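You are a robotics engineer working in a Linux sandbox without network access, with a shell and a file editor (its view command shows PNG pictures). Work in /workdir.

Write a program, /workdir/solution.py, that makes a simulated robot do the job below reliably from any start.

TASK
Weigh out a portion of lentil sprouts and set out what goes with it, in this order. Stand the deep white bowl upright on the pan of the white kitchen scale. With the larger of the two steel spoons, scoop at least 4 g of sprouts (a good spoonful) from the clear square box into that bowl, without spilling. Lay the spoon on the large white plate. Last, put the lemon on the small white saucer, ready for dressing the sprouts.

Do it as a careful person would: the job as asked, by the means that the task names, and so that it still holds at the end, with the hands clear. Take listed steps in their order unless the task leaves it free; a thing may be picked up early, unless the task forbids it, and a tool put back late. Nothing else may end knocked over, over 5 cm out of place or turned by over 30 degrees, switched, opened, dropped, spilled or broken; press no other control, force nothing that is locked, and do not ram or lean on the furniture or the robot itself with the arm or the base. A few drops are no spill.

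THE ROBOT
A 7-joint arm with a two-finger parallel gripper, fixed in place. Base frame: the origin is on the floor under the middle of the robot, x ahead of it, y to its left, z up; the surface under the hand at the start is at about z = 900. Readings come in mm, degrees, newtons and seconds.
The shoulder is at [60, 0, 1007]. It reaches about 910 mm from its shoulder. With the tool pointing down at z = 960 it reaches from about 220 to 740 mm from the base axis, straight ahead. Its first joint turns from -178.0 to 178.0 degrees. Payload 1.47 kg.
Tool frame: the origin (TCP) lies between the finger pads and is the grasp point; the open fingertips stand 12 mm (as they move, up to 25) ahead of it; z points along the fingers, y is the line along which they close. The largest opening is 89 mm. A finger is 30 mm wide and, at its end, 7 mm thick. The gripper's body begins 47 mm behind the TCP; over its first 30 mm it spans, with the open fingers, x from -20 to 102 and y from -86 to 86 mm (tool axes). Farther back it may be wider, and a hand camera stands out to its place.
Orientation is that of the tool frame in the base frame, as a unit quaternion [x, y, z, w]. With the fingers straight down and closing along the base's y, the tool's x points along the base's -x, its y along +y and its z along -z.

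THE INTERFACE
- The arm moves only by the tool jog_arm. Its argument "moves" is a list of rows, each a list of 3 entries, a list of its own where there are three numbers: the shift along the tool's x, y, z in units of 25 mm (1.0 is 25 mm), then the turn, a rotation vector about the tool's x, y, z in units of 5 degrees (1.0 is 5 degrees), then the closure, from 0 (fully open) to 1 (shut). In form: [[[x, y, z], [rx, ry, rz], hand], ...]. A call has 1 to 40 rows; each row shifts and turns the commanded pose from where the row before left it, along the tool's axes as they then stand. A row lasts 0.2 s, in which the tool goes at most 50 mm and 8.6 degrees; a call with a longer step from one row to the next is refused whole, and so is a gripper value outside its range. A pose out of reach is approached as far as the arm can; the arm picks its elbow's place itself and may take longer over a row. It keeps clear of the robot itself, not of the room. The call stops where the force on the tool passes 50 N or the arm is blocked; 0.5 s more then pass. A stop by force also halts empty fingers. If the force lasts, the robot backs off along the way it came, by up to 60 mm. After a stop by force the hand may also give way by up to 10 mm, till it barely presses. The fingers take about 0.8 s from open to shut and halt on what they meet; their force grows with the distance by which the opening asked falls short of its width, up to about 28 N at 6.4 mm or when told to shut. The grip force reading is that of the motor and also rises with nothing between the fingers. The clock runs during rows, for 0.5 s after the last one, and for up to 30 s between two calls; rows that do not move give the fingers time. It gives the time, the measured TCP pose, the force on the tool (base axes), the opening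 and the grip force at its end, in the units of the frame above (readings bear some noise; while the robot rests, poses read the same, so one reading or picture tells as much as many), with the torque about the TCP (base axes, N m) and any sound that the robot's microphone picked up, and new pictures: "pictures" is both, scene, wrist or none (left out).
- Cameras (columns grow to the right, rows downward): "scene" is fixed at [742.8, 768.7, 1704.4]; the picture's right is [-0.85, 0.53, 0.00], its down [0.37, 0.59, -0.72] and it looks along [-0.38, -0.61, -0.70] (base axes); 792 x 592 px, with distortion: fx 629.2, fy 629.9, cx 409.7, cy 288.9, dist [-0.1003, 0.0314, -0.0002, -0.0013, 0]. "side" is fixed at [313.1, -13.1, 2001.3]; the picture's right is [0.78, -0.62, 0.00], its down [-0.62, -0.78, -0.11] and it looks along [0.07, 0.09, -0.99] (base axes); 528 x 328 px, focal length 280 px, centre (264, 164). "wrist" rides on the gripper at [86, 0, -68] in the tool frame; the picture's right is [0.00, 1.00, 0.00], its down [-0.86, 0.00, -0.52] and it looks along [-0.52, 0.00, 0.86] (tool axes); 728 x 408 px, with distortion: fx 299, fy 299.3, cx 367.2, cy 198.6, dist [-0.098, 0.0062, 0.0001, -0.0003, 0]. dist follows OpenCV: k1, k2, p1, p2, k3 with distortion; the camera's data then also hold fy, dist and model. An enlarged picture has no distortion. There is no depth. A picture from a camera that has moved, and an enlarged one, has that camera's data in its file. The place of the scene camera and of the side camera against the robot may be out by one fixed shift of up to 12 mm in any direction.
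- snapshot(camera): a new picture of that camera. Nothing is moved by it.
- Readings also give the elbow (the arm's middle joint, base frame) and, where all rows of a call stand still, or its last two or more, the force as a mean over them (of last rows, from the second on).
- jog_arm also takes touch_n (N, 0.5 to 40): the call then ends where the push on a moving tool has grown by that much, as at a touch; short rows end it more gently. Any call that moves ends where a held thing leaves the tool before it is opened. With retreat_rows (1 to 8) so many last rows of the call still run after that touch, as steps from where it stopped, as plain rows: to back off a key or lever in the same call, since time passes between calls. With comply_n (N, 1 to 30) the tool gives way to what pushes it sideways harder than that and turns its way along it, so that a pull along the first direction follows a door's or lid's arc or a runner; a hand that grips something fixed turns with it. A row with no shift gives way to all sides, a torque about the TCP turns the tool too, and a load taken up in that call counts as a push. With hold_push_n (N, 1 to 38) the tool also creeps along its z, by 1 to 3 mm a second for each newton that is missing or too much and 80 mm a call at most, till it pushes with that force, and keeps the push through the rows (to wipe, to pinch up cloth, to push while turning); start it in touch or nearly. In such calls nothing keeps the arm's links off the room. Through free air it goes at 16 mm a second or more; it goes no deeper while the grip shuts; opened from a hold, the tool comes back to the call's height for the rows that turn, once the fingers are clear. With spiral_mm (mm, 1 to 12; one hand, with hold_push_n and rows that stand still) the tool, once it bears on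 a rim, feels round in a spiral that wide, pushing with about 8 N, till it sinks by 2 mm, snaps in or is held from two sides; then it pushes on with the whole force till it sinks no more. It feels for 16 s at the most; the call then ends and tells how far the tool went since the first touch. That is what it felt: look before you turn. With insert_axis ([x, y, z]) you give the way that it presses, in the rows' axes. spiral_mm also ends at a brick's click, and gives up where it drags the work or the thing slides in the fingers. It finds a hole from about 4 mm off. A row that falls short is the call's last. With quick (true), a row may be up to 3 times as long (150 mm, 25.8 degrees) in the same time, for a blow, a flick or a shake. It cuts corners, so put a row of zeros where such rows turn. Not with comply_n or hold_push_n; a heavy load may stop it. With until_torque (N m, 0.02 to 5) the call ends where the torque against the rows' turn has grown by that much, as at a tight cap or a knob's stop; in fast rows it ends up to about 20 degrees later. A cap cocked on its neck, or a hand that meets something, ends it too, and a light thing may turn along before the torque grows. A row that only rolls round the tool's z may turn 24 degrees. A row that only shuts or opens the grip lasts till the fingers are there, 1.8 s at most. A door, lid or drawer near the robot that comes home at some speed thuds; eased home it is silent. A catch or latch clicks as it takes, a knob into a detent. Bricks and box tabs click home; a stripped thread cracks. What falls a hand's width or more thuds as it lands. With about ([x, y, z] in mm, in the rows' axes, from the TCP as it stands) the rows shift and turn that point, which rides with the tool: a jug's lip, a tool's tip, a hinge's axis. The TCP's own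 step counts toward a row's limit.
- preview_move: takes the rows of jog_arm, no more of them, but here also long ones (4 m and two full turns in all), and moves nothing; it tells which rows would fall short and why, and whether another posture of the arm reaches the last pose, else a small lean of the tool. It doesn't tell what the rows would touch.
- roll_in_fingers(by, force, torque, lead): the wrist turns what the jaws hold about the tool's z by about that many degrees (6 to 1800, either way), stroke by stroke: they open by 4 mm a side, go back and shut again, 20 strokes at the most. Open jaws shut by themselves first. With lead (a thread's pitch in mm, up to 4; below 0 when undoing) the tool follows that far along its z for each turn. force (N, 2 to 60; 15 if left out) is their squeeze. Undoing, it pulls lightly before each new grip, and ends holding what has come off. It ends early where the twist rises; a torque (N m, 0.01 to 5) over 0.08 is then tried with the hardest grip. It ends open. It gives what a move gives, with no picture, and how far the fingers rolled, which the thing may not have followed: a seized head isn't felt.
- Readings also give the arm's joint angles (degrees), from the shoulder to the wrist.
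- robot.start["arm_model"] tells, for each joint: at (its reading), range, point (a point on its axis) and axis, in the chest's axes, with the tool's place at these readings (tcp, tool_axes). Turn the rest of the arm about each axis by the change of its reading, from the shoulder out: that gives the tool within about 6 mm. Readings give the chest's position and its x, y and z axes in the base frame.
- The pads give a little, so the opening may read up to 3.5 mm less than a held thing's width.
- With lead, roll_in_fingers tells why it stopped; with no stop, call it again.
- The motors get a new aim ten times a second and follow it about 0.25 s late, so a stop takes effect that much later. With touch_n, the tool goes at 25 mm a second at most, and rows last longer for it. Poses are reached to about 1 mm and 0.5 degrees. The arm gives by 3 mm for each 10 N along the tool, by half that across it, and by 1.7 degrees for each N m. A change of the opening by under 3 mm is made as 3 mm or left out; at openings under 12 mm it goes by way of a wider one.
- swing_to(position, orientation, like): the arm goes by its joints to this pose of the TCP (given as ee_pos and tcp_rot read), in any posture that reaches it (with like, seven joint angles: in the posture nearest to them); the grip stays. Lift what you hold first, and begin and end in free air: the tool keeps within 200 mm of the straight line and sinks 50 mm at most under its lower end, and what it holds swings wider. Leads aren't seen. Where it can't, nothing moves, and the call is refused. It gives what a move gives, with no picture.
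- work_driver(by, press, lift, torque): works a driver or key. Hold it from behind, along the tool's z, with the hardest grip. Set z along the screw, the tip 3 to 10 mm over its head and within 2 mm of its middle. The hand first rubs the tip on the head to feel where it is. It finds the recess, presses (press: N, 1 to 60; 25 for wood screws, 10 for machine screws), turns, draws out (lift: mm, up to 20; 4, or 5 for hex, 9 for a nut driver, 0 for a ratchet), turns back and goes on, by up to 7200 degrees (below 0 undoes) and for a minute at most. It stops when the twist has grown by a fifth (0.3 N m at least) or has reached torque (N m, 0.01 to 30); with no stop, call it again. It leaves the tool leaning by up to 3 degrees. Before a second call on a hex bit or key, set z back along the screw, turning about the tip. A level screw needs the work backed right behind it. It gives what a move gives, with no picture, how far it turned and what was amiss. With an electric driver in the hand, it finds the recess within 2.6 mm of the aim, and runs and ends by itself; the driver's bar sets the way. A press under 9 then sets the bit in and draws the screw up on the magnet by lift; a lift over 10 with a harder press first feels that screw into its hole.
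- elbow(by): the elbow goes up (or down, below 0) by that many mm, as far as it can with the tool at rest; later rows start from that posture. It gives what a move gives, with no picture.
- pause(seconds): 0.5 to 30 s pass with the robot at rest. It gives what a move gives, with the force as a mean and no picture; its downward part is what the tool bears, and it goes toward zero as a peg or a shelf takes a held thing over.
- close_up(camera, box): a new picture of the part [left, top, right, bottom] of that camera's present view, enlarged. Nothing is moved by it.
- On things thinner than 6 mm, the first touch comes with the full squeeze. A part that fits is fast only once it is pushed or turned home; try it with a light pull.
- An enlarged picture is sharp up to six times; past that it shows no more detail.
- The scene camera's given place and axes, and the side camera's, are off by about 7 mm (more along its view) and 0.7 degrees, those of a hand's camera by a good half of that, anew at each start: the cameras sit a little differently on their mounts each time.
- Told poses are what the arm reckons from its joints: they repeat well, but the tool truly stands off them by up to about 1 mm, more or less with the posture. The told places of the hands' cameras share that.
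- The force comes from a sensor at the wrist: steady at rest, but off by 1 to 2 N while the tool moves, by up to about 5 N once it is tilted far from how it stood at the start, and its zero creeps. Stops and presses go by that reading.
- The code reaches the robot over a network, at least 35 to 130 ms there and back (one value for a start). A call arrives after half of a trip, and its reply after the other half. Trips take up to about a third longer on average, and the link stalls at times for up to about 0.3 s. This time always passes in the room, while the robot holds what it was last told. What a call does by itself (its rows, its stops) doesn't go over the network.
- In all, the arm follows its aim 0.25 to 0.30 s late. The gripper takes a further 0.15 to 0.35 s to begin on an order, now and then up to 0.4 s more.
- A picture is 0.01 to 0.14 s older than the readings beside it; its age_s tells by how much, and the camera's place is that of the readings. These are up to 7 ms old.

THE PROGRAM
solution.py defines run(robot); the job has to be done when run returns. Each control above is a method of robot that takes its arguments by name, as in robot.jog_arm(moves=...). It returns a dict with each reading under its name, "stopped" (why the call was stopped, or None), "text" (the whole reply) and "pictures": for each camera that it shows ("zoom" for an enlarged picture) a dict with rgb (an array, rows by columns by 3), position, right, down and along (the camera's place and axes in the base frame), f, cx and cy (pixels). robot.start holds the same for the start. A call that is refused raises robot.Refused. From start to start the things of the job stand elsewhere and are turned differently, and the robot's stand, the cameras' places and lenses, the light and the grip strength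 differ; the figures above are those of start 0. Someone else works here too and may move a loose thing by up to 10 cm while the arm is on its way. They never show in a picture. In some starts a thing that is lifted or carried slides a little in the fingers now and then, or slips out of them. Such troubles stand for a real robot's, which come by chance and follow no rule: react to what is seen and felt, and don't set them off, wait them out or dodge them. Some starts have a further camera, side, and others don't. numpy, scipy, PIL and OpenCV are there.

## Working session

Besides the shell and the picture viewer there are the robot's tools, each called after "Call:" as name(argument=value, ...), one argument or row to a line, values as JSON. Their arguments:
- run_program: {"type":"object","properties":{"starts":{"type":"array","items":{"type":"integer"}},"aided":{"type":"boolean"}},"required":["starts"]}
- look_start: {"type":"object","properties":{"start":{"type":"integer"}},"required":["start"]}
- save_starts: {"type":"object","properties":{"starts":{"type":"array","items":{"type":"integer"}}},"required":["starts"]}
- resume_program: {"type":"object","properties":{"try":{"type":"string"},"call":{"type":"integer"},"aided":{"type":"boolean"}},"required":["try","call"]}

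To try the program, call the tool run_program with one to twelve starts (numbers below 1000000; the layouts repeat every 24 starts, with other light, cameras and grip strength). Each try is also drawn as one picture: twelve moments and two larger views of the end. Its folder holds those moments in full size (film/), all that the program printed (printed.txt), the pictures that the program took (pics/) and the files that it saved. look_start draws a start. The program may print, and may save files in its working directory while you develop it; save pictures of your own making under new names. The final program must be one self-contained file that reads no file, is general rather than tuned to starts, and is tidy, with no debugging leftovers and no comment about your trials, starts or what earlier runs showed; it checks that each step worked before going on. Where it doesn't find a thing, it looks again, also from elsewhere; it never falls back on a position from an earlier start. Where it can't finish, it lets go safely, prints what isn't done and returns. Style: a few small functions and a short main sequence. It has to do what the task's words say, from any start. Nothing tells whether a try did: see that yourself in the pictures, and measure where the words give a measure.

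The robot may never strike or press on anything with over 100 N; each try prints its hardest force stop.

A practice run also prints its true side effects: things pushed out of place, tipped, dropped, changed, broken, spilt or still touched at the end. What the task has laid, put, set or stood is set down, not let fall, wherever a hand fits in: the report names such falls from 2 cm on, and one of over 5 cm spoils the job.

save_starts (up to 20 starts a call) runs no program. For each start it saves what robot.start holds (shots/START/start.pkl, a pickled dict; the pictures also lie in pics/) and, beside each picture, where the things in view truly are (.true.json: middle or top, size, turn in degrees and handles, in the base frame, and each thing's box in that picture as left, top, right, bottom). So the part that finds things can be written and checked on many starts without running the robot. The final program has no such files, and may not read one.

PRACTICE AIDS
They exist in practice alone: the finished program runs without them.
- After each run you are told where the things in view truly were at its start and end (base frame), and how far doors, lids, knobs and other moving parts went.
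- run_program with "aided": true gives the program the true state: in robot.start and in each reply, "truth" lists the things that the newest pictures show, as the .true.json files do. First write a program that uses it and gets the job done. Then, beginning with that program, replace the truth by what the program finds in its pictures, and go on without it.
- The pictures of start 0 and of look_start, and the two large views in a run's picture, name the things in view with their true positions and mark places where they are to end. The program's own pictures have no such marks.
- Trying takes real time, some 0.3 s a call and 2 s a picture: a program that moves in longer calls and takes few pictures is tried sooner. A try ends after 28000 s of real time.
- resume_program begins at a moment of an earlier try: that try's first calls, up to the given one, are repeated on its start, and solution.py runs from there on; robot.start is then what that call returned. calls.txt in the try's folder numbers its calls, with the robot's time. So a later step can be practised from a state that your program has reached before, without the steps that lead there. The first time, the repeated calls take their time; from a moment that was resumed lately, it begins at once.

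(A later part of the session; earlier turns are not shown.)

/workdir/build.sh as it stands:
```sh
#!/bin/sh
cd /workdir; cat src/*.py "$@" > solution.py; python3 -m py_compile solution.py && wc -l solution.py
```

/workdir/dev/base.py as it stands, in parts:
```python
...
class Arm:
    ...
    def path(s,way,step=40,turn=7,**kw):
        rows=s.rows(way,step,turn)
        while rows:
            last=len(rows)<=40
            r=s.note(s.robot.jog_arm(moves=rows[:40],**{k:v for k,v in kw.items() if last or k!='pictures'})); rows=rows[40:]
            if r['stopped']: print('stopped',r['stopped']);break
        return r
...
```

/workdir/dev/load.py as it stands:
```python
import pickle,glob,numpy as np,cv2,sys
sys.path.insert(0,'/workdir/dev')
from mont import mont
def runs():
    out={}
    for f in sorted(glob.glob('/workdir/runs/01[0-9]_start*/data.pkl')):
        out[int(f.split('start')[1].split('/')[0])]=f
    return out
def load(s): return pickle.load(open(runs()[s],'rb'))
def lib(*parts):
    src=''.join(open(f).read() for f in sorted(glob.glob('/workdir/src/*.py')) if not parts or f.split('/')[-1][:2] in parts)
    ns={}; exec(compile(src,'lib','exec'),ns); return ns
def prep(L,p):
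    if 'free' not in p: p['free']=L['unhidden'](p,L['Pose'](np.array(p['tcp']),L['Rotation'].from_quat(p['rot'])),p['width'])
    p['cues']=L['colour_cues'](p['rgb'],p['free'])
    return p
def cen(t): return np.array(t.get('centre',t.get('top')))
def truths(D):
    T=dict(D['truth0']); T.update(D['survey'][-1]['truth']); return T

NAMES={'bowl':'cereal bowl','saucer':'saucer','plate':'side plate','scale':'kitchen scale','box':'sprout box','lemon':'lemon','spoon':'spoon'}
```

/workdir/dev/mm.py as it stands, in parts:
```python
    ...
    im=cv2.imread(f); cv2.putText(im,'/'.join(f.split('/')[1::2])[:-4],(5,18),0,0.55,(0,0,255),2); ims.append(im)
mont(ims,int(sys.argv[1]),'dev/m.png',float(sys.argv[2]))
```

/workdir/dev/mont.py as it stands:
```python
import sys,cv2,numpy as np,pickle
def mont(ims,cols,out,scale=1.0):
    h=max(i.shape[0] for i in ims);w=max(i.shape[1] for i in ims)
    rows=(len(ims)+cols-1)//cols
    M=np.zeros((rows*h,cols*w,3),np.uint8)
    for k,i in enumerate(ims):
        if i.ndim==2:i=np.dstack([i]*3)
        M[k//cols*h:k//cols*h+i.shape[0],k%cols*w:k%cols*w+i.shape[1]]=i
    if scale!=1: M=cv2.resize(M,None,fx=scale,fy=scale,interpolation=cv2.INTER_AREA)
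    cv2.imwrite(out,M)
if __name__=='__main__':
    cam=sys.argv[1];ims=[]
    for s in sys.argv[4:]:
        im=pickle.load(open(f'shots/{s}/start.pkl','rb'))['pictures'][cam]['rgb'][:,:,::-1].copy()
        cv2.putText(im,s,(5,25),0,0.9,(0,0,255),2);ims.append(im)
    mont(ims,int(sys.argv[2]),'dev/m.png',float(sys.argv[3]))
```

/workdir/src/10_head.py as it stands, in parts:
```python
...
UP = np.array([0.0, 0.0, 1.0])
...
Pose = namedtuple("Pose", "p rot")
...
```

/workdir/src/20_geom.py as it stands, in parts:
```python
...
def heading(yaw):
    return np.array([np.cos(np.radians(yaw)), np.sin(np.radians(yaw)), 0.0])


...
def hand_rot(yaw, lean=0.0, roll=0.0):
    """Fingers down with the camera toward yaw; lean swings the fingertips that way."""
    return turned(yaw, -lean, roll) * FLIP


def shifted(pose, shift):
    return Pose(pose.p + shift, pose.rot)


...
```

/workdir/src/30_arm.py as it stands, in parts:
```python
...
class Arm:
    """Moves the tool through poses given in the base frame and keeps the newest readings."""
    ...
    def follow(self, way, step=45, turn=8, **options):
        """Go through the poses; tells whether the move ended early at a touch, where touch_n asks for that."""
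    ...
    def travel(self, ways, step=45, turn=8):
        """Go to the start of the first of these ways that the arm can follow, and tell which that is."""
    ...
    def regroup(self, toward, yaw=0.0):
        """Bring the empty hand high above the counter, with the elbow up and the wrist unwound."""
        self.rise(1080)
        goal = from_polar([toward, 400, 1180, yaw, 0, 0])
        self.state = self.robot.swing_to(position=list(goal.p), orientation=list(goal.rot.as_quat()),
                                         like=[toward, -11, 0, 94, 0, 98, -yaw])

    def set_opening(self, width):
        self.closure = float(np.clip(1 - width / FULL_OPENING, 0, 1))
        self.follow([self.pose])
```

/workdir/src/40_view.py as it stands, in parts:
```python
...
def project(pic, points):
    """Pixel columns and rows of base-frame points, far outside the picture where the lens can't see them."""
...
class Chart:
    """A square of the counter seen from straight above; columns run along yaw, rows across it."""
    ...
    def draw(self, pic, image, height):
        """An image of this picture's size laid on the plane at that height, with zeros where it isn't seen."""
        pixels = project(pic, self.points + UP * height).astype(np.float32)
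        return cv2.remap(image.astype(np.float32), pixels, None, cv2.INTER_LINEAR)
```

```bash
cd /workdir; cat runs/013_start60/log.txt | cut -c1-200
```

```text
3.5 [   9  400 1180   90    0    0] [ 10 -11  -1  93   0  98 -90] F [-0.2, 0.1, -0.1] w 88.8   
5.1 [   6  404 1188   98  -19    0] [   6   -7  -11   89   17  103 -105] F [0.0, 0.0, 0.0] w 88.8   
7.6 [  20  404 1187   98  -19    0] [  12   -6   -4   89   18  104 -106] F [0.1, 0.4, 0.3] w 88.8   
10.2 [  33  404 1188   99  -19    0] [  19   -6    3   88   19  104 -107] F [0.1, 0.5, 0.2] w 88.8   
12.8 [  48  405 1188   99  -19    0] [  25   -6   10   88   19  104 -108] F [-0.1, 0.6, 0.1] w 88.8   
15.3 [  61  404 1187   98  -19    0] [  31   -7   17   88   20  104 -108] F [0.1, 0.5, 0.5] w 88.8   
18.1 [  76  405 1188   98  -19    0] [  38   -7   24   88   21  105 -108] F [0.0, 0.7, 0.4] w 88.8   
20.6 [  89  404 1188   98  -19    0] [  44   -7   30   88   22  105 -109] F [-0.1, 0.7, 0.5] w 88.8   
23.1 [ 104  404 1188   99  -19    0] [  50   -8   37   88   23  106 -111] F [0.1, 0.8, 0.4] w 88.8   
  see bowl v7 0.81 [432. 256.] 0.0 err [ 0. -2.]
  see scale v7 0.77 [602. 415.] 45 err [-4. -5.]
  see spoon v7 0.68 [225. 406.] 68 err [ 2. -4.]
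  see box v7 0.51 [398. 536.] 43 err [-5. -9.]
  see plate v7 0.77 [116. 569.] 0.0 err [ 2. -3.]
  see lemon v7 0.83 [335. 354.] 47 err [-1. -5.]
  see saucer v7 0.78 [275. 750.] 0.0 err [  1. -10.]
34.6 [ 104  404 1188   99  -19    0] [  50   -8   37   88   23  106 -111] F [0.0, 0.7, 0.5] w 49.9   
41.4 [  24  444 1075    1    0   20] [  8  -5   5 106  20  83 -15] F [0.2, 0.3, 0.1] w 49.9   
  see bowl v8 0.56 [430. 257.] 0.0 err [-2. -1.]
43.4 [  24  443 1049    0    0   20] [  9  -5   5 111  21  79 -16] F [-0.3, 0.0, 0.2] w 49.9   
47.5 [ 25 443 967  -1   0  20] [ 10  -3   6 122  22  66 -19] F [0.2, 0.2, 0.4] w 49.9   touch
49.9 [ 25 443 966  -1   0  20] [ 10  -3   6 122  22  66 -18] F [0.4, -0.1, 0.4] w 12.4   
52.3 [  25  444 1011   -1    0   20] [  9  -5   6 116  21  73 -16] F [0.1, 0.3, -3.0] w 12.4 bowl  
56.7 [  38  627 1024  -90    0   19] [27 15 12 96 -4 50 93] F [0.6, -0.3, -3.8] w 12.0 bowl  
  in hand bowl off [ 3.  1. -0.] tilt 0 w 12.0
  see scale v9 0.43 [605. 424.] 45 err [-1.  4.]
58.9 [  38  635 1024  -90    0   19] [28 17 12 93 -5 51 94] F [0.4, -0.5, -3.4] w 12.0 bowl  
60.8 [ 38 635 996 -90   0  20] [27 17 12 97 -5 46 93] F [0.2, -0.3, -3.1] w 12.0 bowl  touch
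64.0 [ 38 634 984 -90   0  20] [27 18 12 99 -5 44 93] F [0.2, -1.0, -1.5] w 12.0 bowl stopped in row 13: the force on the tool changed by as much  touch
65.4 [ 38 634 984 -90   0  20] [28 18 12 99 -6 44 94] F [0.3, -0.2, -0.3] w 39.6   
66.7 [  38  623 1017  -90    0   20] [27 14 12 98 -4 48 93] F [0.5, -0.1, -0.5] w 39.6   
68.0 [  38  622 1077  -90    0   20] [27 13 12 90 -4 58 93] F [0.6, 0.0, -0.8] w 39.6   
71.5 [  38  573 1096    0  -35    0] [ 23  -6  14 117   3  34  -2] F [0.4, -0.6, -0.4] w 39.6   
  MOVED cereal bowl [615.0, 430.0, 992.0] -10.0 -> [618.0, 439.0, 952.0] -10.0 tilt 0
75.6 [  68  400 1180    0    0    0] [ 69 -11   0  94   0  98   0] F [0.1, 0.0, 0.2] w 33.6   
77.2 [  68  427 1038    0  -30    0] [ 69 -31  -1 145  -1  36   1] F [0.4, 0.4, -0.1] w 33.6   
  see spoon v11 0.73 [223. 406.] 67 err [ 0. -4.]
79.5 [  68  427 1013   -1  -30    0] [ 68 -30   0 149  -1  30   2] F [0.0, -0.1, -0.5] w 33.6   
83.8 [ 68 441 931  -1 -30   0] [ 67 -18   1 155  -2  13   3] F [0.5, 0.0, -0.3] w 33.6   touch
85.2 [ 68 441 931  -1 -30   0] [ 67 -18   1 154  -2  14   3] F [0.4, -0.2, -0.5] w 7.1   
86.7 [ 68 441 950  -1 -30   0] [ 67 -20   1 153  -1  18   2] F [0.4, -0.2, -1.1] w 7.1 spoon  
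88.0 [  68  441 1031   -1  -30    0] [ 67 -27   1 144   0  34   2] F [0.5, -0.2, -1.0] w 7.1 spoon  
90.0 [  64  554 1080  -41  -30    0] [ 49  -1  22 108 -27  55  61] F [0.4, -0.7, -1.2] w 7.1 spoon  
  in hand spoon off [ 4.  1. -1.] tilt 7 w 7.1
  see box v12 0.62 [399. 542.] 45 err [-4. -3.]
93.2 [  61  594 1041  -38   10    0] [47 37 21 54 -6 99 42] F [0.2, 0.0, -0.1] w 7.1 spoon  
97.5 [  61  602 1027  -38  -32    0] [ 52   8  16 107 -35  46  64] F [0.5, -0.7, -1.2] w 7.1 spoon  
101.2 [  41  647 1033  -35  -33    0] [ 41  16   7  96 -33  47  59] F [0.4, -0.8, -1.0] w 7.1 spoon  
  in hand spoon off [ 4.  0. -0.] tilt 5 w 7.1
  see bowl on scale v13 0.49 [613. 436.] 0.0 err [-5. -3.]
106.6 [  40  645 1014  -64   22   57] [  9  14  24 110  75  36  10] F [0.5, 0.1, -0.4] w 7.1 spoon  
109.8 [  42  643 1032  -35  -33    0] [ 43  15   5  98 -31  46  59] F [0.4, -0.9, -1.2] w 7.1 spoon  
111.8 [  44  575 1094    0  -35    0] [ 37  -6   6 117   2  33  -1] F [0.5, -0.4, -1.1] w 7.1 spoon  
  in hand spoon off [ 4. -0.  0.] tilt 7 w 7.1
117.2 [  84  577 1033    0  -26   -1] [ 56   1  29 115  -2  38   1] F [0.5, 0.0, -1.0] w 7.1 spoon  
  in hand spoon off [ 4. -0. -0.] tilt 6 w 7.1
  see plate v15 0.41 [114. 569.] 0.0 err [ 0. -3.]
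119.1 [  85  577 1035    0  -27    0] [ 56   0  29 115  -1  37   1] F [0.5, 0.3, -1.0] w 7.1 spoon  
123.0 [ 85 577 956   1 -27  -1] [ 56   6  28 122  -7  25   5] F [0.3, 0.1, -0.8] w 7.1 spoon  touch
125.0 [ 84 577 949   0 -27  -1] [ 57   7  28 123  -8  24   6] F [0.3, -0.4, -0.2] w 7.1 spoon stopped in row 7: the force on the tool changed by as much a touch
126.5 [ 84 577 949   0 -27  -1] [ 57   7  28 123  -8  24   6] F [0.4, 0.2, -0.5] w 29.9   
127.8 [ 85 560 980   0 -27  -1] [ 55   1  29 124  -2  28   1] F [0.5, -0.1, -0.4] w 29.9   
129.0 [  84  562 1041    0  -27   -1] [ 55  -3  29 118   2  38  -2] F [0.7, 0.3, -0.2] w 29.9   
130.1 [  84  562 1079    1  -27   -1] [ 55  -4  29 112   3  44  -2] F [0.5, 0.0, -0.7] w 29.9   
134.0 [  52  400 1180    0    0    0] [ 50 -11   2  94   0  97   0] F [0.3, 0.2, -0.3] w 88.8   
136.0 [  52  431 1040   -5  -34    0] [ 48 -32   6 148  -1  31   7] F [0.3, -0.3, -0.2] w 88.8   
  MOVED spoon [116.0, 573.0, 1011.0] 84.0 -> [115.0, 572.0, 922.0] 85.0 tilt 3
  see lemon v16 0.88 [335. 355.] 43 err [-1. -4.]
138.2 [  53  432 1014  -10  -34    0] [ 44 -30  10 151  -3  26  13] F [0.5, -0.6, -0.7] w 88.8   
142.4 [ 52 449 934  -9 -34   0] [ 37 -18  16 155  -8   8  18] F [0.3, -0.2, -0.5] w 88.8   touch
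145.0 [ 52 449 935 -10 -34   0] [ 38 -18  16 155  -8   8  18] F [0.2, -0.8, 2.0] w 54.1   
146.9 [  52  449 1019  -10  -34    0] [ 42 -27  11 147  -3  26  14] F [0.3, -0.5, -2.1] w 54.1 lemon  
150.9 [  74  780 1023    0  -35    0] [ 62  41  18  66 -17  41   8] F [0.8, 0.1, -1.3] w 53.6 lemon  
  in hand lemon off [ 2.  1. -2.] tilt 4 w 53.6
  see saucer v17 0.40 [274. 756.] 0.0 err [-0. -4.]
153.8 [  74  720 1093    0  -34    0] [ 58  25  21  79 -13  44   7] F [0.7, -0.1, -1.7] w 53.6 lemon  
  in hand lemon off [ 2.  1. -2.] tilt 4 w 53.6
  see saucer v18 0.53 [274. 756.] 0.0 err [-0. -4.]
156.6 [  74  785 1022    0  -34    0] [ 63  42  19  63 -17  43   8] F [0.5, 0.3, -1.7] w 53.6 lemon  
  in hand lemon off [ 3.  0. -2.] tilt 4 w 53.6
  see saucer v19 0.37 [274. 756.] 0.0 err [-0. -4.]
159.5 [  74  724 1092    0  -34    0] [ 58  26  22  77 -13  44   7] F [0.6, -0.1, -1.6] w 53.6 lemon  
  in hand lemon off [ 3.  0. -2.] tilt 4 w 53.6
  see saucer v20 0.53 [274. 756.] 0.0 err [-0. -4.]
162.1 [  74  785 1023    0  -34    1] [ 63  42  19  63 -17  42   8] F [0.4, -0.1, -1.7] w 53.6 lemon  
  in hand lemon off [ 3.  1. -2.] tilt 3 w 53.6
  see saucer v21 0.36 [273. 757.] 0.0 err [-1. -3.]
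165.0 [  74  725 1093    0  -34    1] [ 58  27  22  77 -13  44   7] F [0.3, 0.0, -1.6] w 53.6 lemon  
  in hand lemon off [ 3.  0. -2.] tilt 3 w 53.6
  see saucer v22 0.52 [274. 756.] 0.0 err [-0. -4.]
168.4 [  74  785 1023    0  -34    0] [ 63  43  19  62 -17  43   8] F [0.5, 0.0, -1.8] w 53.6 lemon  
  in hand lemon off [ 2.  0. -2.] tilt 4 w 53.6
  see saucer v23 0.37 [274. 756.] 0.0 err [-0. -4.]
171.1 [  74  724 1092    0  -34    0] [ 58  27  22  77 -13  45   7] F [0.6, -0.3, -2.0] w 53.6 lemon  
  in hand lemon off [ 3.  1. -2.] tilt 4 w 53.6
  see saucer v24 0.53 [274. 756.] 0.0 err [-0. -4.]
SETBACK can't line up with the saucer
Traceback (most recent call last):
  File "solution.py", line 667, in run
    try: _run(robot)
         ~~~~^^^^^^^
  File "solution.py", line 610, in run
    step(arm, eyes)
    ~~~~^^^^^^^^^^^
  File "solution.py", line 598, in place_lemon
    put_down(arm, eyes, "saucer", lambda saucer: [Pose(at(saucer.p, 936), turned(bearing(saucer.p) + swing))
    ~~~~~~~~^^^^^^^^^^^^^^^^^^^^^^^^^^^^^^^^^^^^^^^^^^^^^^^^^^^^^^^^^^^^^^^^^^^^^^^^^^^^^^^^^^^^^^^^^^^^^^^^
  File "solution.py", line 467, in put_down
    above, rest = line_up(arm, eyes, name, ways, step=30, turn=6)
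                  ~~~~~~~^^^^^^^^^^^^^^^^^^^^^^^^^^^^^^^^^^^^^^^^
  File "solution.py", line 427, in line_up
    raise Setback(f"can't line up with the {name}")
<run_path>.Setback: can't line up with the saucer
```

View /workdir/runs/013_start60/film.png

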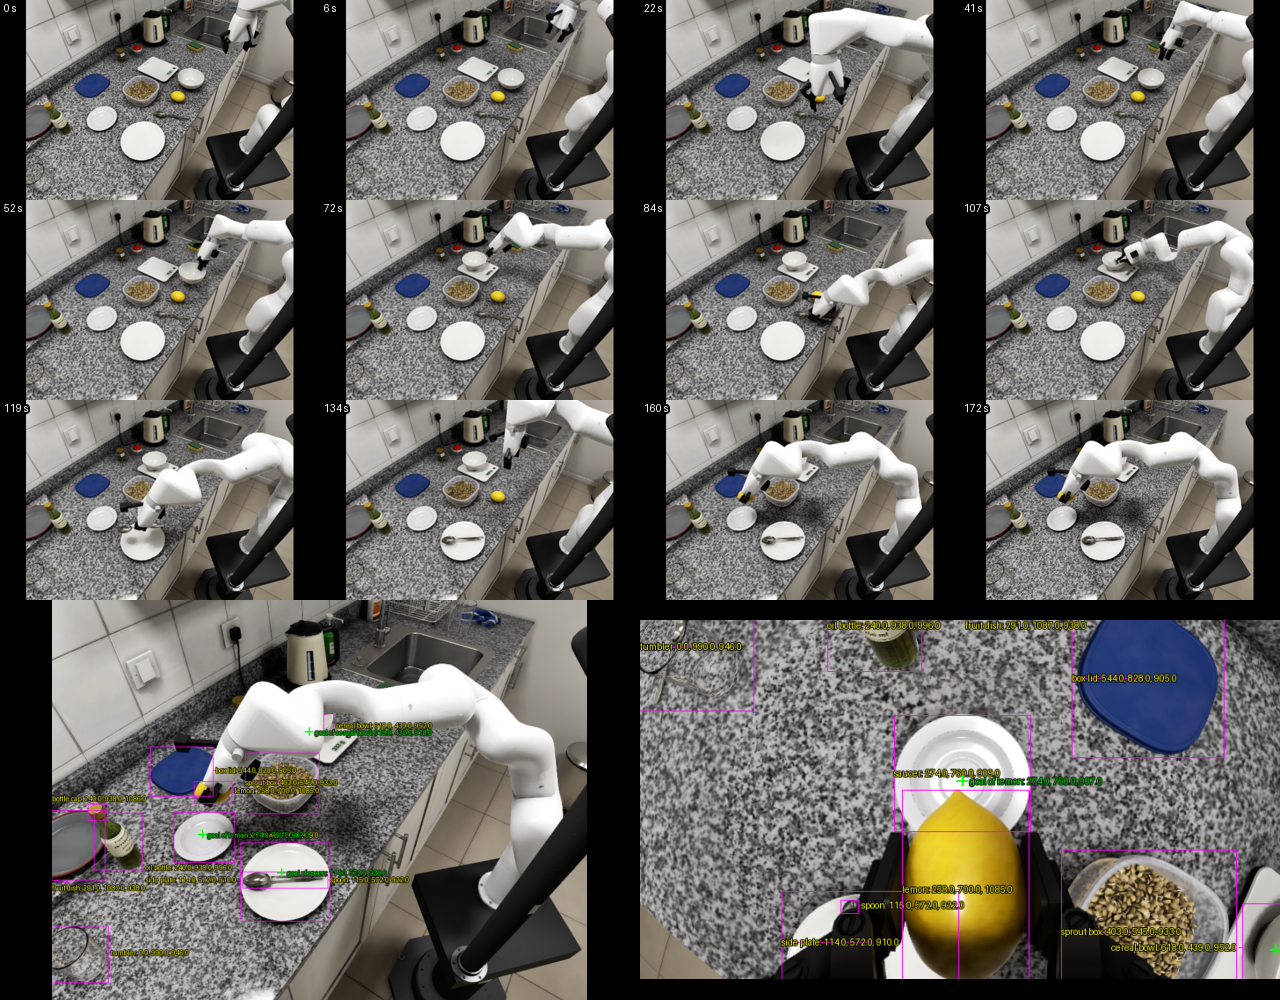

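```bash
cd /workdir && cat > dev/vs.py <<'E'
import sys; sys.path.insert(0,'dev')
from load import *
V=pickle.load(open(sys.argv[1]+'/views.pkl','rb')); ims=[]
for i in map(int,sys.argv[4:]):
    im=V[i]['rgb'][:,:,::-1].copy()
    cs,_=cv2.findContours(V[i]['free'],cv2.RETR_LIST,cv2.CHAIN_APPROX_SIMPLE); cv2.drawContours(im,cs,-1,(0,0,255),1)
    cv2.putText(im,'%d t%.0f'%(i,V[i]['t']),(5,25),0,0.8,(0,0,255),2); ims.append(im)
mont(ims,int(sys.argv[2]),'dev/m.png',float(sys.argv[3]))
E
python3 dev/vs.py runs/013_start60 2 1.0 8 9 10 12 13 14 15 17; grep -E "see|hand|SETB|no way" runs/013_start61/log.txt
```

```text
  see bowl v7 0.83 [496. 116.] 0.0 err [-2. -4.]
  see scale v7 0.85 [641. 308.] 45 err [-0. -6.]
  see spoon v7 0.49 [254. 282.] 232 err [ 2. -4.]
  see box v7 0.62 [438. 434.] 45 err [ 0. -5.]
  see plate v7 0.78 [126. 456.] 0.0 err [ 3. -4.]
  see lemon v7 0.85 [363. 256.] 89 err [ 0. -2.]
  see saucer v7 0.85 [365. 647.] 0.0 err [ 3. -6.]
  see bowl v8 0.66 [496. 122.] 0.0 err [-2.  2.]
  in hand bowl off [ 2. -1.  2.] tilt 1 w 12.3
  see scale v9 0.35 [641. 315.] 44 err [-0.  1.]
  see spoon v11 0.66 [258. 289.] 232 err [6. 3.]
  in hand spoon off [5. 1. 0.] tilt 13 w 7.2
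  see box v12 0.49 [433. 438.] 42 err [-5. -1.]
  in hand spoon off [ 5.  0. -1.] tilt 13 w 7.2
  see bowl on scale v13 0.44 [654. 327.] 0.0 err [-3.  0.]
  in hand spoon off [ 5. -0. -0.] tilt 13 w 7.2
  in hand spoon off [ 5.  0. -1.] tilt 14 w 7.2
  see plate v15 0.46 [121. 457.] 0.0 err [-2. -3.]
  see lemon v16 0.92 [362. 258.] 86 err [-1. -0.]
  in hand lemon off [ 1. -0.  0.] tilt 1 w 54.0
  see saucer v17 0.48 [360. 650.] 0.0 err [-2. -3.]
```

View /workdir/dev/m.png

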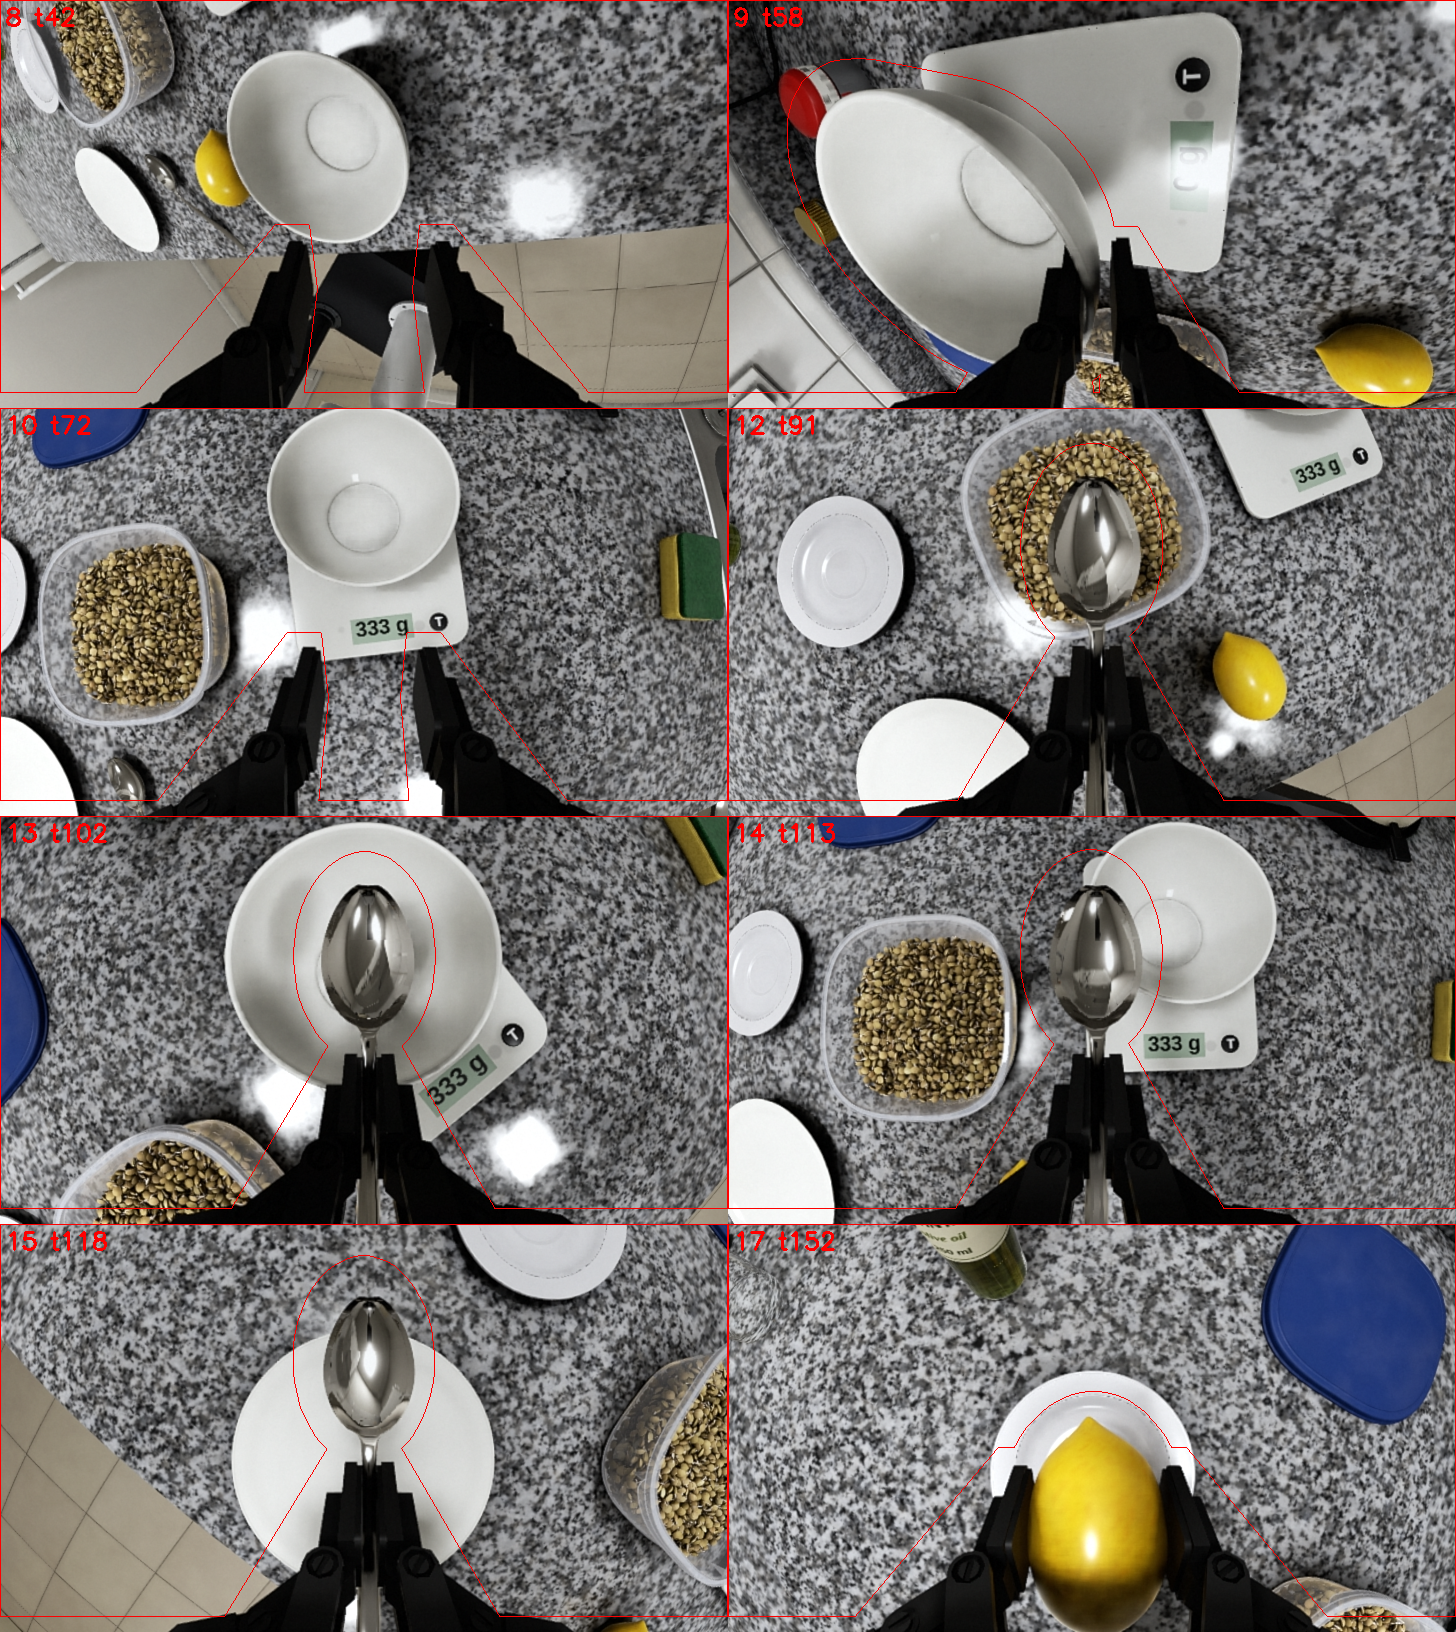

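```bash
cd /workdir && cat > dev/e7.py <<'E'


import pickle
def run(robot):
    arm=Arm(robot); T={t['name']:t for t in robot.start['truth']}
    pan=np.array(T['kitchen scale pan']['top']); out=[]
    arm.regroup(-16); arm.set_opening(0)
    rot=hand_rot(-16,20)
    g=Pose(pan+[20,0,0]-rot.apply([-15,0,25]),rot)
    arm.travel([[shifted(g,60*UP),g]]); arm.follow([shifted(g,8*UP)],step=10)
    arm.follow([shifted(g,-5*UP)],step=1,touch_n=1.5)
    sc=robot.start['pictures']['scene']
    u,v=project(sc,[540,-182,918])
    for k in range(14):
        z=robot.close_up(camera='scene',box=[int(u-40),int(v-30),int(u+40),int(v+30)])['pictures']['zoom']; out.append(z)
        arm.state=robot.jog_arm(moves=[[list(rot.inv().apply([0,0,-0.37])/25),[0,0,0],1],[[0,0,0],[0,0,0],1]])
        if arm.state['force'][2]>25: break
    arm.follow([shifted(g,60*UP)])
    pickle.dump(out,open('zooms.pkl','wb'))
E
./build.sh dev/e7.py
```

```text
636 solution.py
```

Call:
run_program(
  starts=[0],
  aided=true,
)

```text
start 0: the program ran to its end; ended at 28 s after 35 calls; force stops 0; side effects: none; picture: runs/014_start0/film.png
truly, at the start (base frame, mm): cereal bowl middle [369.0, -221.0, 934.0], turned -104.0 degrees; kitchen scale pan top [643.0, -182.0, 918.0], turned -90.0 degrees; spoon middle [370.0, 30.0, 909.0], turned 0.0 degrees; sprout box middle [570.0, 50.0, 933.0], turned -90.0 degrees; side plate middle [391.0, 477.0, 910.0], turned -77.0 degrees; lemon middle [406.0, -50.0, 928.0], turned -163.0 degrees; saucer middle [557.0, 246.0, 909.0], turned -105.0 degrees; kitchen scale tare button middle [539.0, -237.0, 919.0], slid to -0.0 (shut 0.0, open 2.0); kitchen scale middle [625.0, -182.0, 909.0], turned -90.0 degrees; sponge middle [550.0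, -545.0, 916.0]
truly, at the end (base frame, mm): cereal bowl middle [369.0, -221.0, 934.0], turned -104.0 degrees; kitchen scale pan top [643.0, -182.0, 918.0], turned -90.0 degrees; spoon middle [370.0, 30.0, 909.0], turned 0.0 degrees; sprout box middle [570.0, 50.0, 933.0], turned -90.0 degrees; side plate middle [391.0, 477.0, 910.0], turned -77.0 degrees; lemon middle [406.0, -50.0, 928.0], turned -163.0 degrees; saucer middle [557.0, 246.0, 909.0], turned -105.0 degrees; kitchen scale middle [625.0, -182.0, 909.0], turned -90.0 degrees; kitchen scale tare button middle [539.0, -237.0, 919.0], slid to -0.0 (shut 0.0, open 2.0); dial middle [850.0, -250.0, 948.0], turned to 0.0 degrees (shut 0.0, open 355.0); kitchen timer middle [850.0, -250.0, 917.0], turned -90.0 degrees; jar lid middle [900.0, -135.0, 974.0], turned -90.0 degrees; lentil jar middle [900.0, -135.0, 939.0], turned -90.0 degrees; kettle switch middle [748.0, -454.0, 938.0], turned to 0.0 degrees (shut 0.0, open 14.0); kettle middle [843.0, -482.0, 1014.0], turned -120.0 degrees; kettle base middle [859.0, -455.0, 911.0], turned -120.0 degrees
truly, parts that move: kitchen scale tare button slides from 0 (shut) to 2 (open) mm: -0 at the start, -0 to -0 on the way, -0 at the end; dial turns from 0 (shut) to 355 (open) degrees: 0 at the start, 0 to 0 on the way, 0 at the end; kettle switch turns from 0 (shut) to 14 (open) degrees: 0 at the start, 0 to 0 on the way, 0 at the end
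```

```bash
cd /workdir && python3 - <<'E'
import sys; sys.path.insert(0,'dev')
from load import *
L=lib(); globals().update(L)
Z=pickle.load(open('runs/014_start0/zooms.pkl','rb')); print(len(Z),Z[0]['rgb'].shape,Z[0]['f'])
ch=Chart([539,-182],55,0.25,-90)
mont([ch.draw(z,z['rgb'],918)[::-1][110:330].astype(np.uint8)[:,:,::-1] for z in Z],3,'dev/m.png',1.0)
E
```

```text
14 (588, 792, 3) 6088.1
```

View /workdir/dev/m.png

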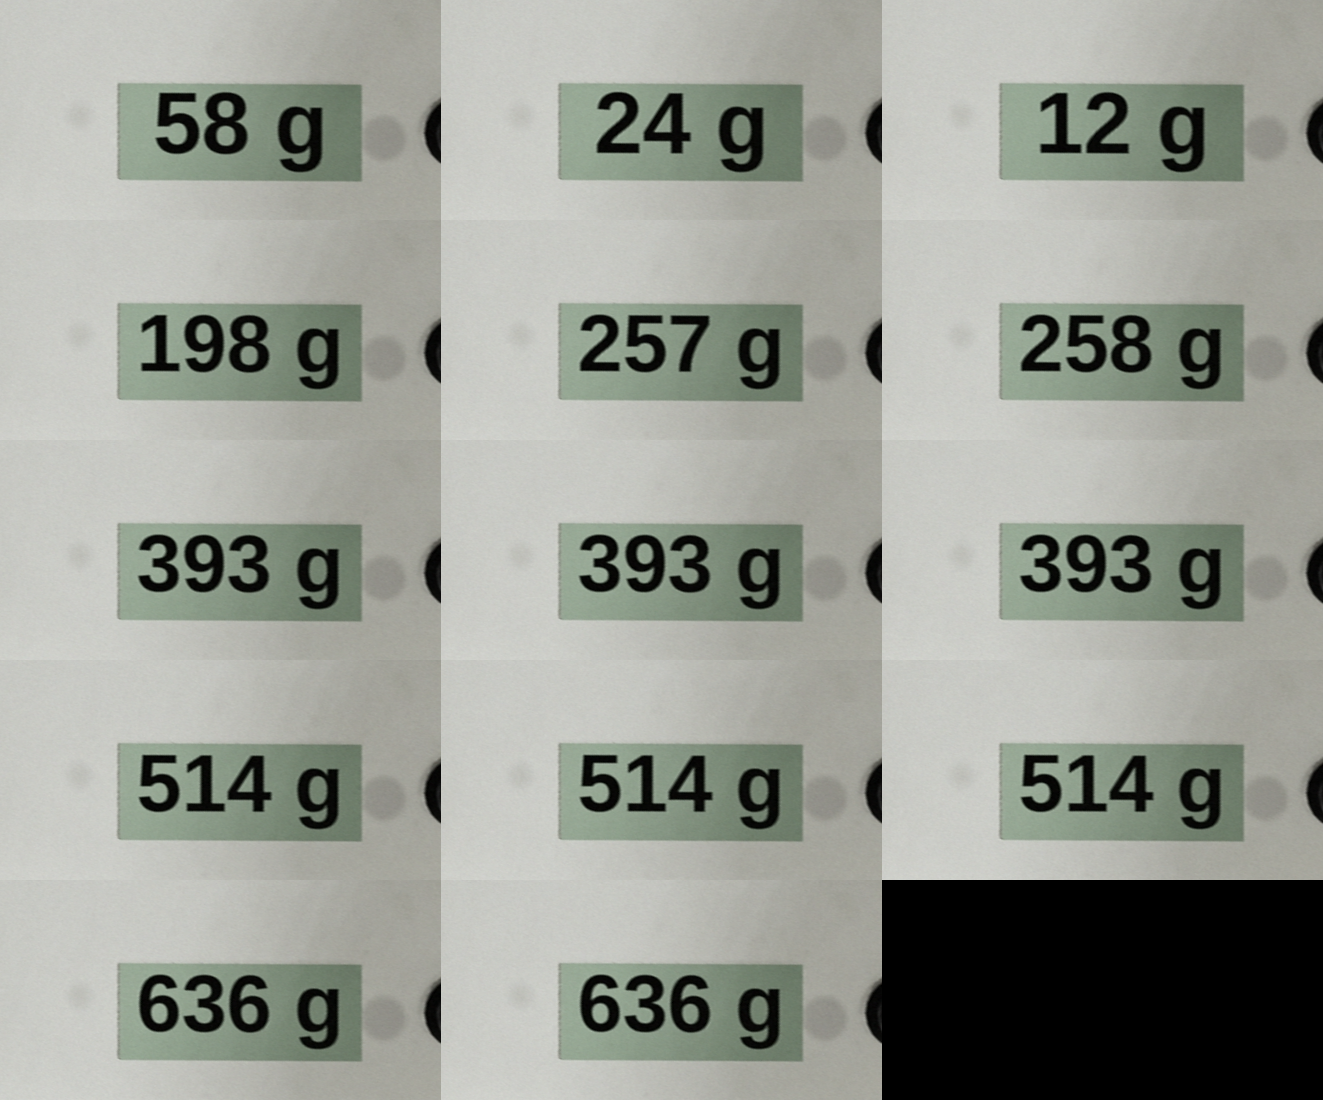

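```bash
cd /workdir && python3 - <<'E'
import sys; sys.path.insert(0,'dev')
from load import *
L=lib(); globals().update(L)
Z=pickle.load(open('runs/014_start0/zooms.pkl','rb'))
lab='58 24 12 198 257 258 393 393 393 514 514 514 636 636'.split()
G={}
def glyphs(pic,c,yaw):
    ch=Chart(c,42,0.3,yaw); grey=ch.draw(pic,pic['rgb'][...,1],918)[::-1][70:215]
    ink=(grey<0.55*cv2.morphologyEx(grey,cv2.MORPH_CLOSE,np.ones((21,21)))).astype(np.uint8)
    bx=cv2.connectedComponentsWithStats(ink)[2][1:].tolist()
    return [(w*.3,h*.3,cv2.resize(ink[y:y+h,x:x+w].astype(np.float32),(6,8),interpolation=cv2.INTER_AREA)) for x,y,w,h,_ in sorted(bx) if 12<h*.3<18.5 and 7<w*.3<14 and x>0 and x+w<280]
for z,l in zip(Z,lab):
    g=glyphs(z,[539,-187],-90.5); print(l,[(round(w,1),round(h,1)) for w,h,_ in g])
    if len(g)==len(l)+1:
        for c,(_,_,a) in zip(l+'g',g): G.setdefault(c,[]).append(a)
for s in (52,54,1,51,59,50):
    D=load(s); T=truths(D); t=T['kitchen scale']; g=glyphs(D['kitchen scale pan'],cen(t)-86*heading(t['yaw']+90),t['yaw']); print(s,[(round(w,1),round(h,1)) for w,h,_ in g])
    if len(g)==2: G.setdefault('0',[]).append(g[0][2])
out='GLYPHS = {\n'
for c in sorted(G):
    a=np.round(np.mean(G[c],0)*9).astype(int)
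    out+='    "%s": "%s",\n'%(c,' '.join(''.join(map(str,r)) for r in a))
out+='}\n'; print(out); open('dev/glyphs.txt','w').write(out)
M=np.array([np.mean(G[c],0).ravel() for c in sorted(G)]); print(np.corrcoef(M).round(2))
E
```

```text
58 [(10.8, 15.3), (10.8, 15.6), (11.1, 16.2)]
24 [(10.8, 15.0), (11.7, 15.0), (11.1, 16.2)]
12 [(10.2, 15.0), (10.5, 15.3), (11.1, 16.2)]
198 [(9.6, 14.1), (9.9, 14.1), (10.2, 14.1), (10.2, 15.3)]
257 [(9.9, 14.1), (9.9, 14.4), (9.6, 14.1), (10.2, 15.3)]
258 [(9.9, 14.1), (9.9, 14.4), (10.2, 14.1), (10.2, 15.3)]
393 [(9.9, 14.4), (9.9, 14.4), (9.9, 14.1), (10.2, 15.3)]
393 [(9.9, 14.4), (9.9, 14.4), (9.9, 14.1), (10.2, 15.3)]
393 [(9.9, 14.4), (9.9, 14.1), (9.9, 14.1), (10.2, 15.3)]
514 [(10.2, 14.4), (9.6, 14.1), (10.8, 14.1), (10.2, 15.3)]
514 [(10.2, 14.4), (9.6, 14.1), (10.8, 14.1), (10.2, 15.3)]
514 [(10.2, 14.4), (9.6, 14.1), (10.8, 14.1), (10.2, 15.3)]
636 [(9.9, 14.4), (9.9, 14.4), (9.9, 14.1), (10.2, 15.3)]
636 [(9.9, 14.4), (10.2, 14.4), (9.9, 14.1), (10.2, 15.3)]
52 [(10.2, 15.3), (11.1, 16.5)]
54 [(10.5, 14.7), (11.1, 15.9)]
1 [(10.8, 15.9), (11.4, 16.8)]
51 [(10.5, 15.0), (11.1, 16.2)]
59 [(10.8, 15.6), (11.4, 16.5)]
50 [(10.2, 15.0), (10.8, 16.2)]
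GLYPHS = {
    "0": "068860 595595 880088 970078 970078 880087 594494 069950",
    "1": "059800 878800 208900 008900 008900 007900 127921 999999",
    "2": "179961 693396 220097 000593 017940 178200 694323 999999",
    "3": "179971 783396 110096 006871 004694 320079 793388 178972",
    "4": "001990 006990 038590 083490 560490 988898 333693 000490",
    "5": "599994 692221 682310 698994 230188 110069 793496 168861",
    "6": "059971 494385 780100 888983 891188 780069 494287 058972",
    "7": "999998 222296 000691 003940 008800 029500 059200 069100",
    "8": "179971 692296 690086 188881 494495 870078 781188 279972",
    "9": "179960 782495 960087 881199 299889 012087 583494 178850",
    "g": "279667 792289 970069 870069 694399 157469 361188 179872",
}

[[ 1.   -0.49  0.06  0.37  0.13  0.42  0.67 -0.27  0.61  0.68  0.67]
 [-0.49  1.    0.37  0.05 -0.12 -0.11 -0.26  0.26 -0.26 -0.24 -0.45]
 [ 0.06  0.37  1.    0.53 -0.11 -0.02 -0.03  0.44  0.29  0.27  0.14]
 [ 0.37  0.05  0.53  1.    0.07  0.5   0.42  0.26  0.71  0.52  0.3 ]
 [ 0.13 -0.12 -0.11  0.07  1.   -0.05  0.17 -0.09  0.16 -0.08 -0.13]
 [ 0.42 -0.11 -0.02  0.5  -0.05  1.    0.72 -0.02  0.58  0.46  0.33]
 [ 0.67 -0.26 -0.03  0.42  0.17  0.72  1.   -0.19  0.74  0.44  0.44]
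 [-0.27  0.26  0.44  0.26 -0.09 -0.02 -0.19  1.   -0.03 -0.01 -0.09]
 [ 0.61 -0.26  0.29  0.71  0.16  0.58  0.74 -0.03  1.    0.56  0.46]
 [ 0.68 -0.24  0.27  0.52 -0.08  0.46  0.44 -0.01  0.56  1.    0.72]
 [ 0.67 -0.45  0.14  0.3  -0.13  0.33  0.44 -0.09  0.46  0.72  1.  ]]
```

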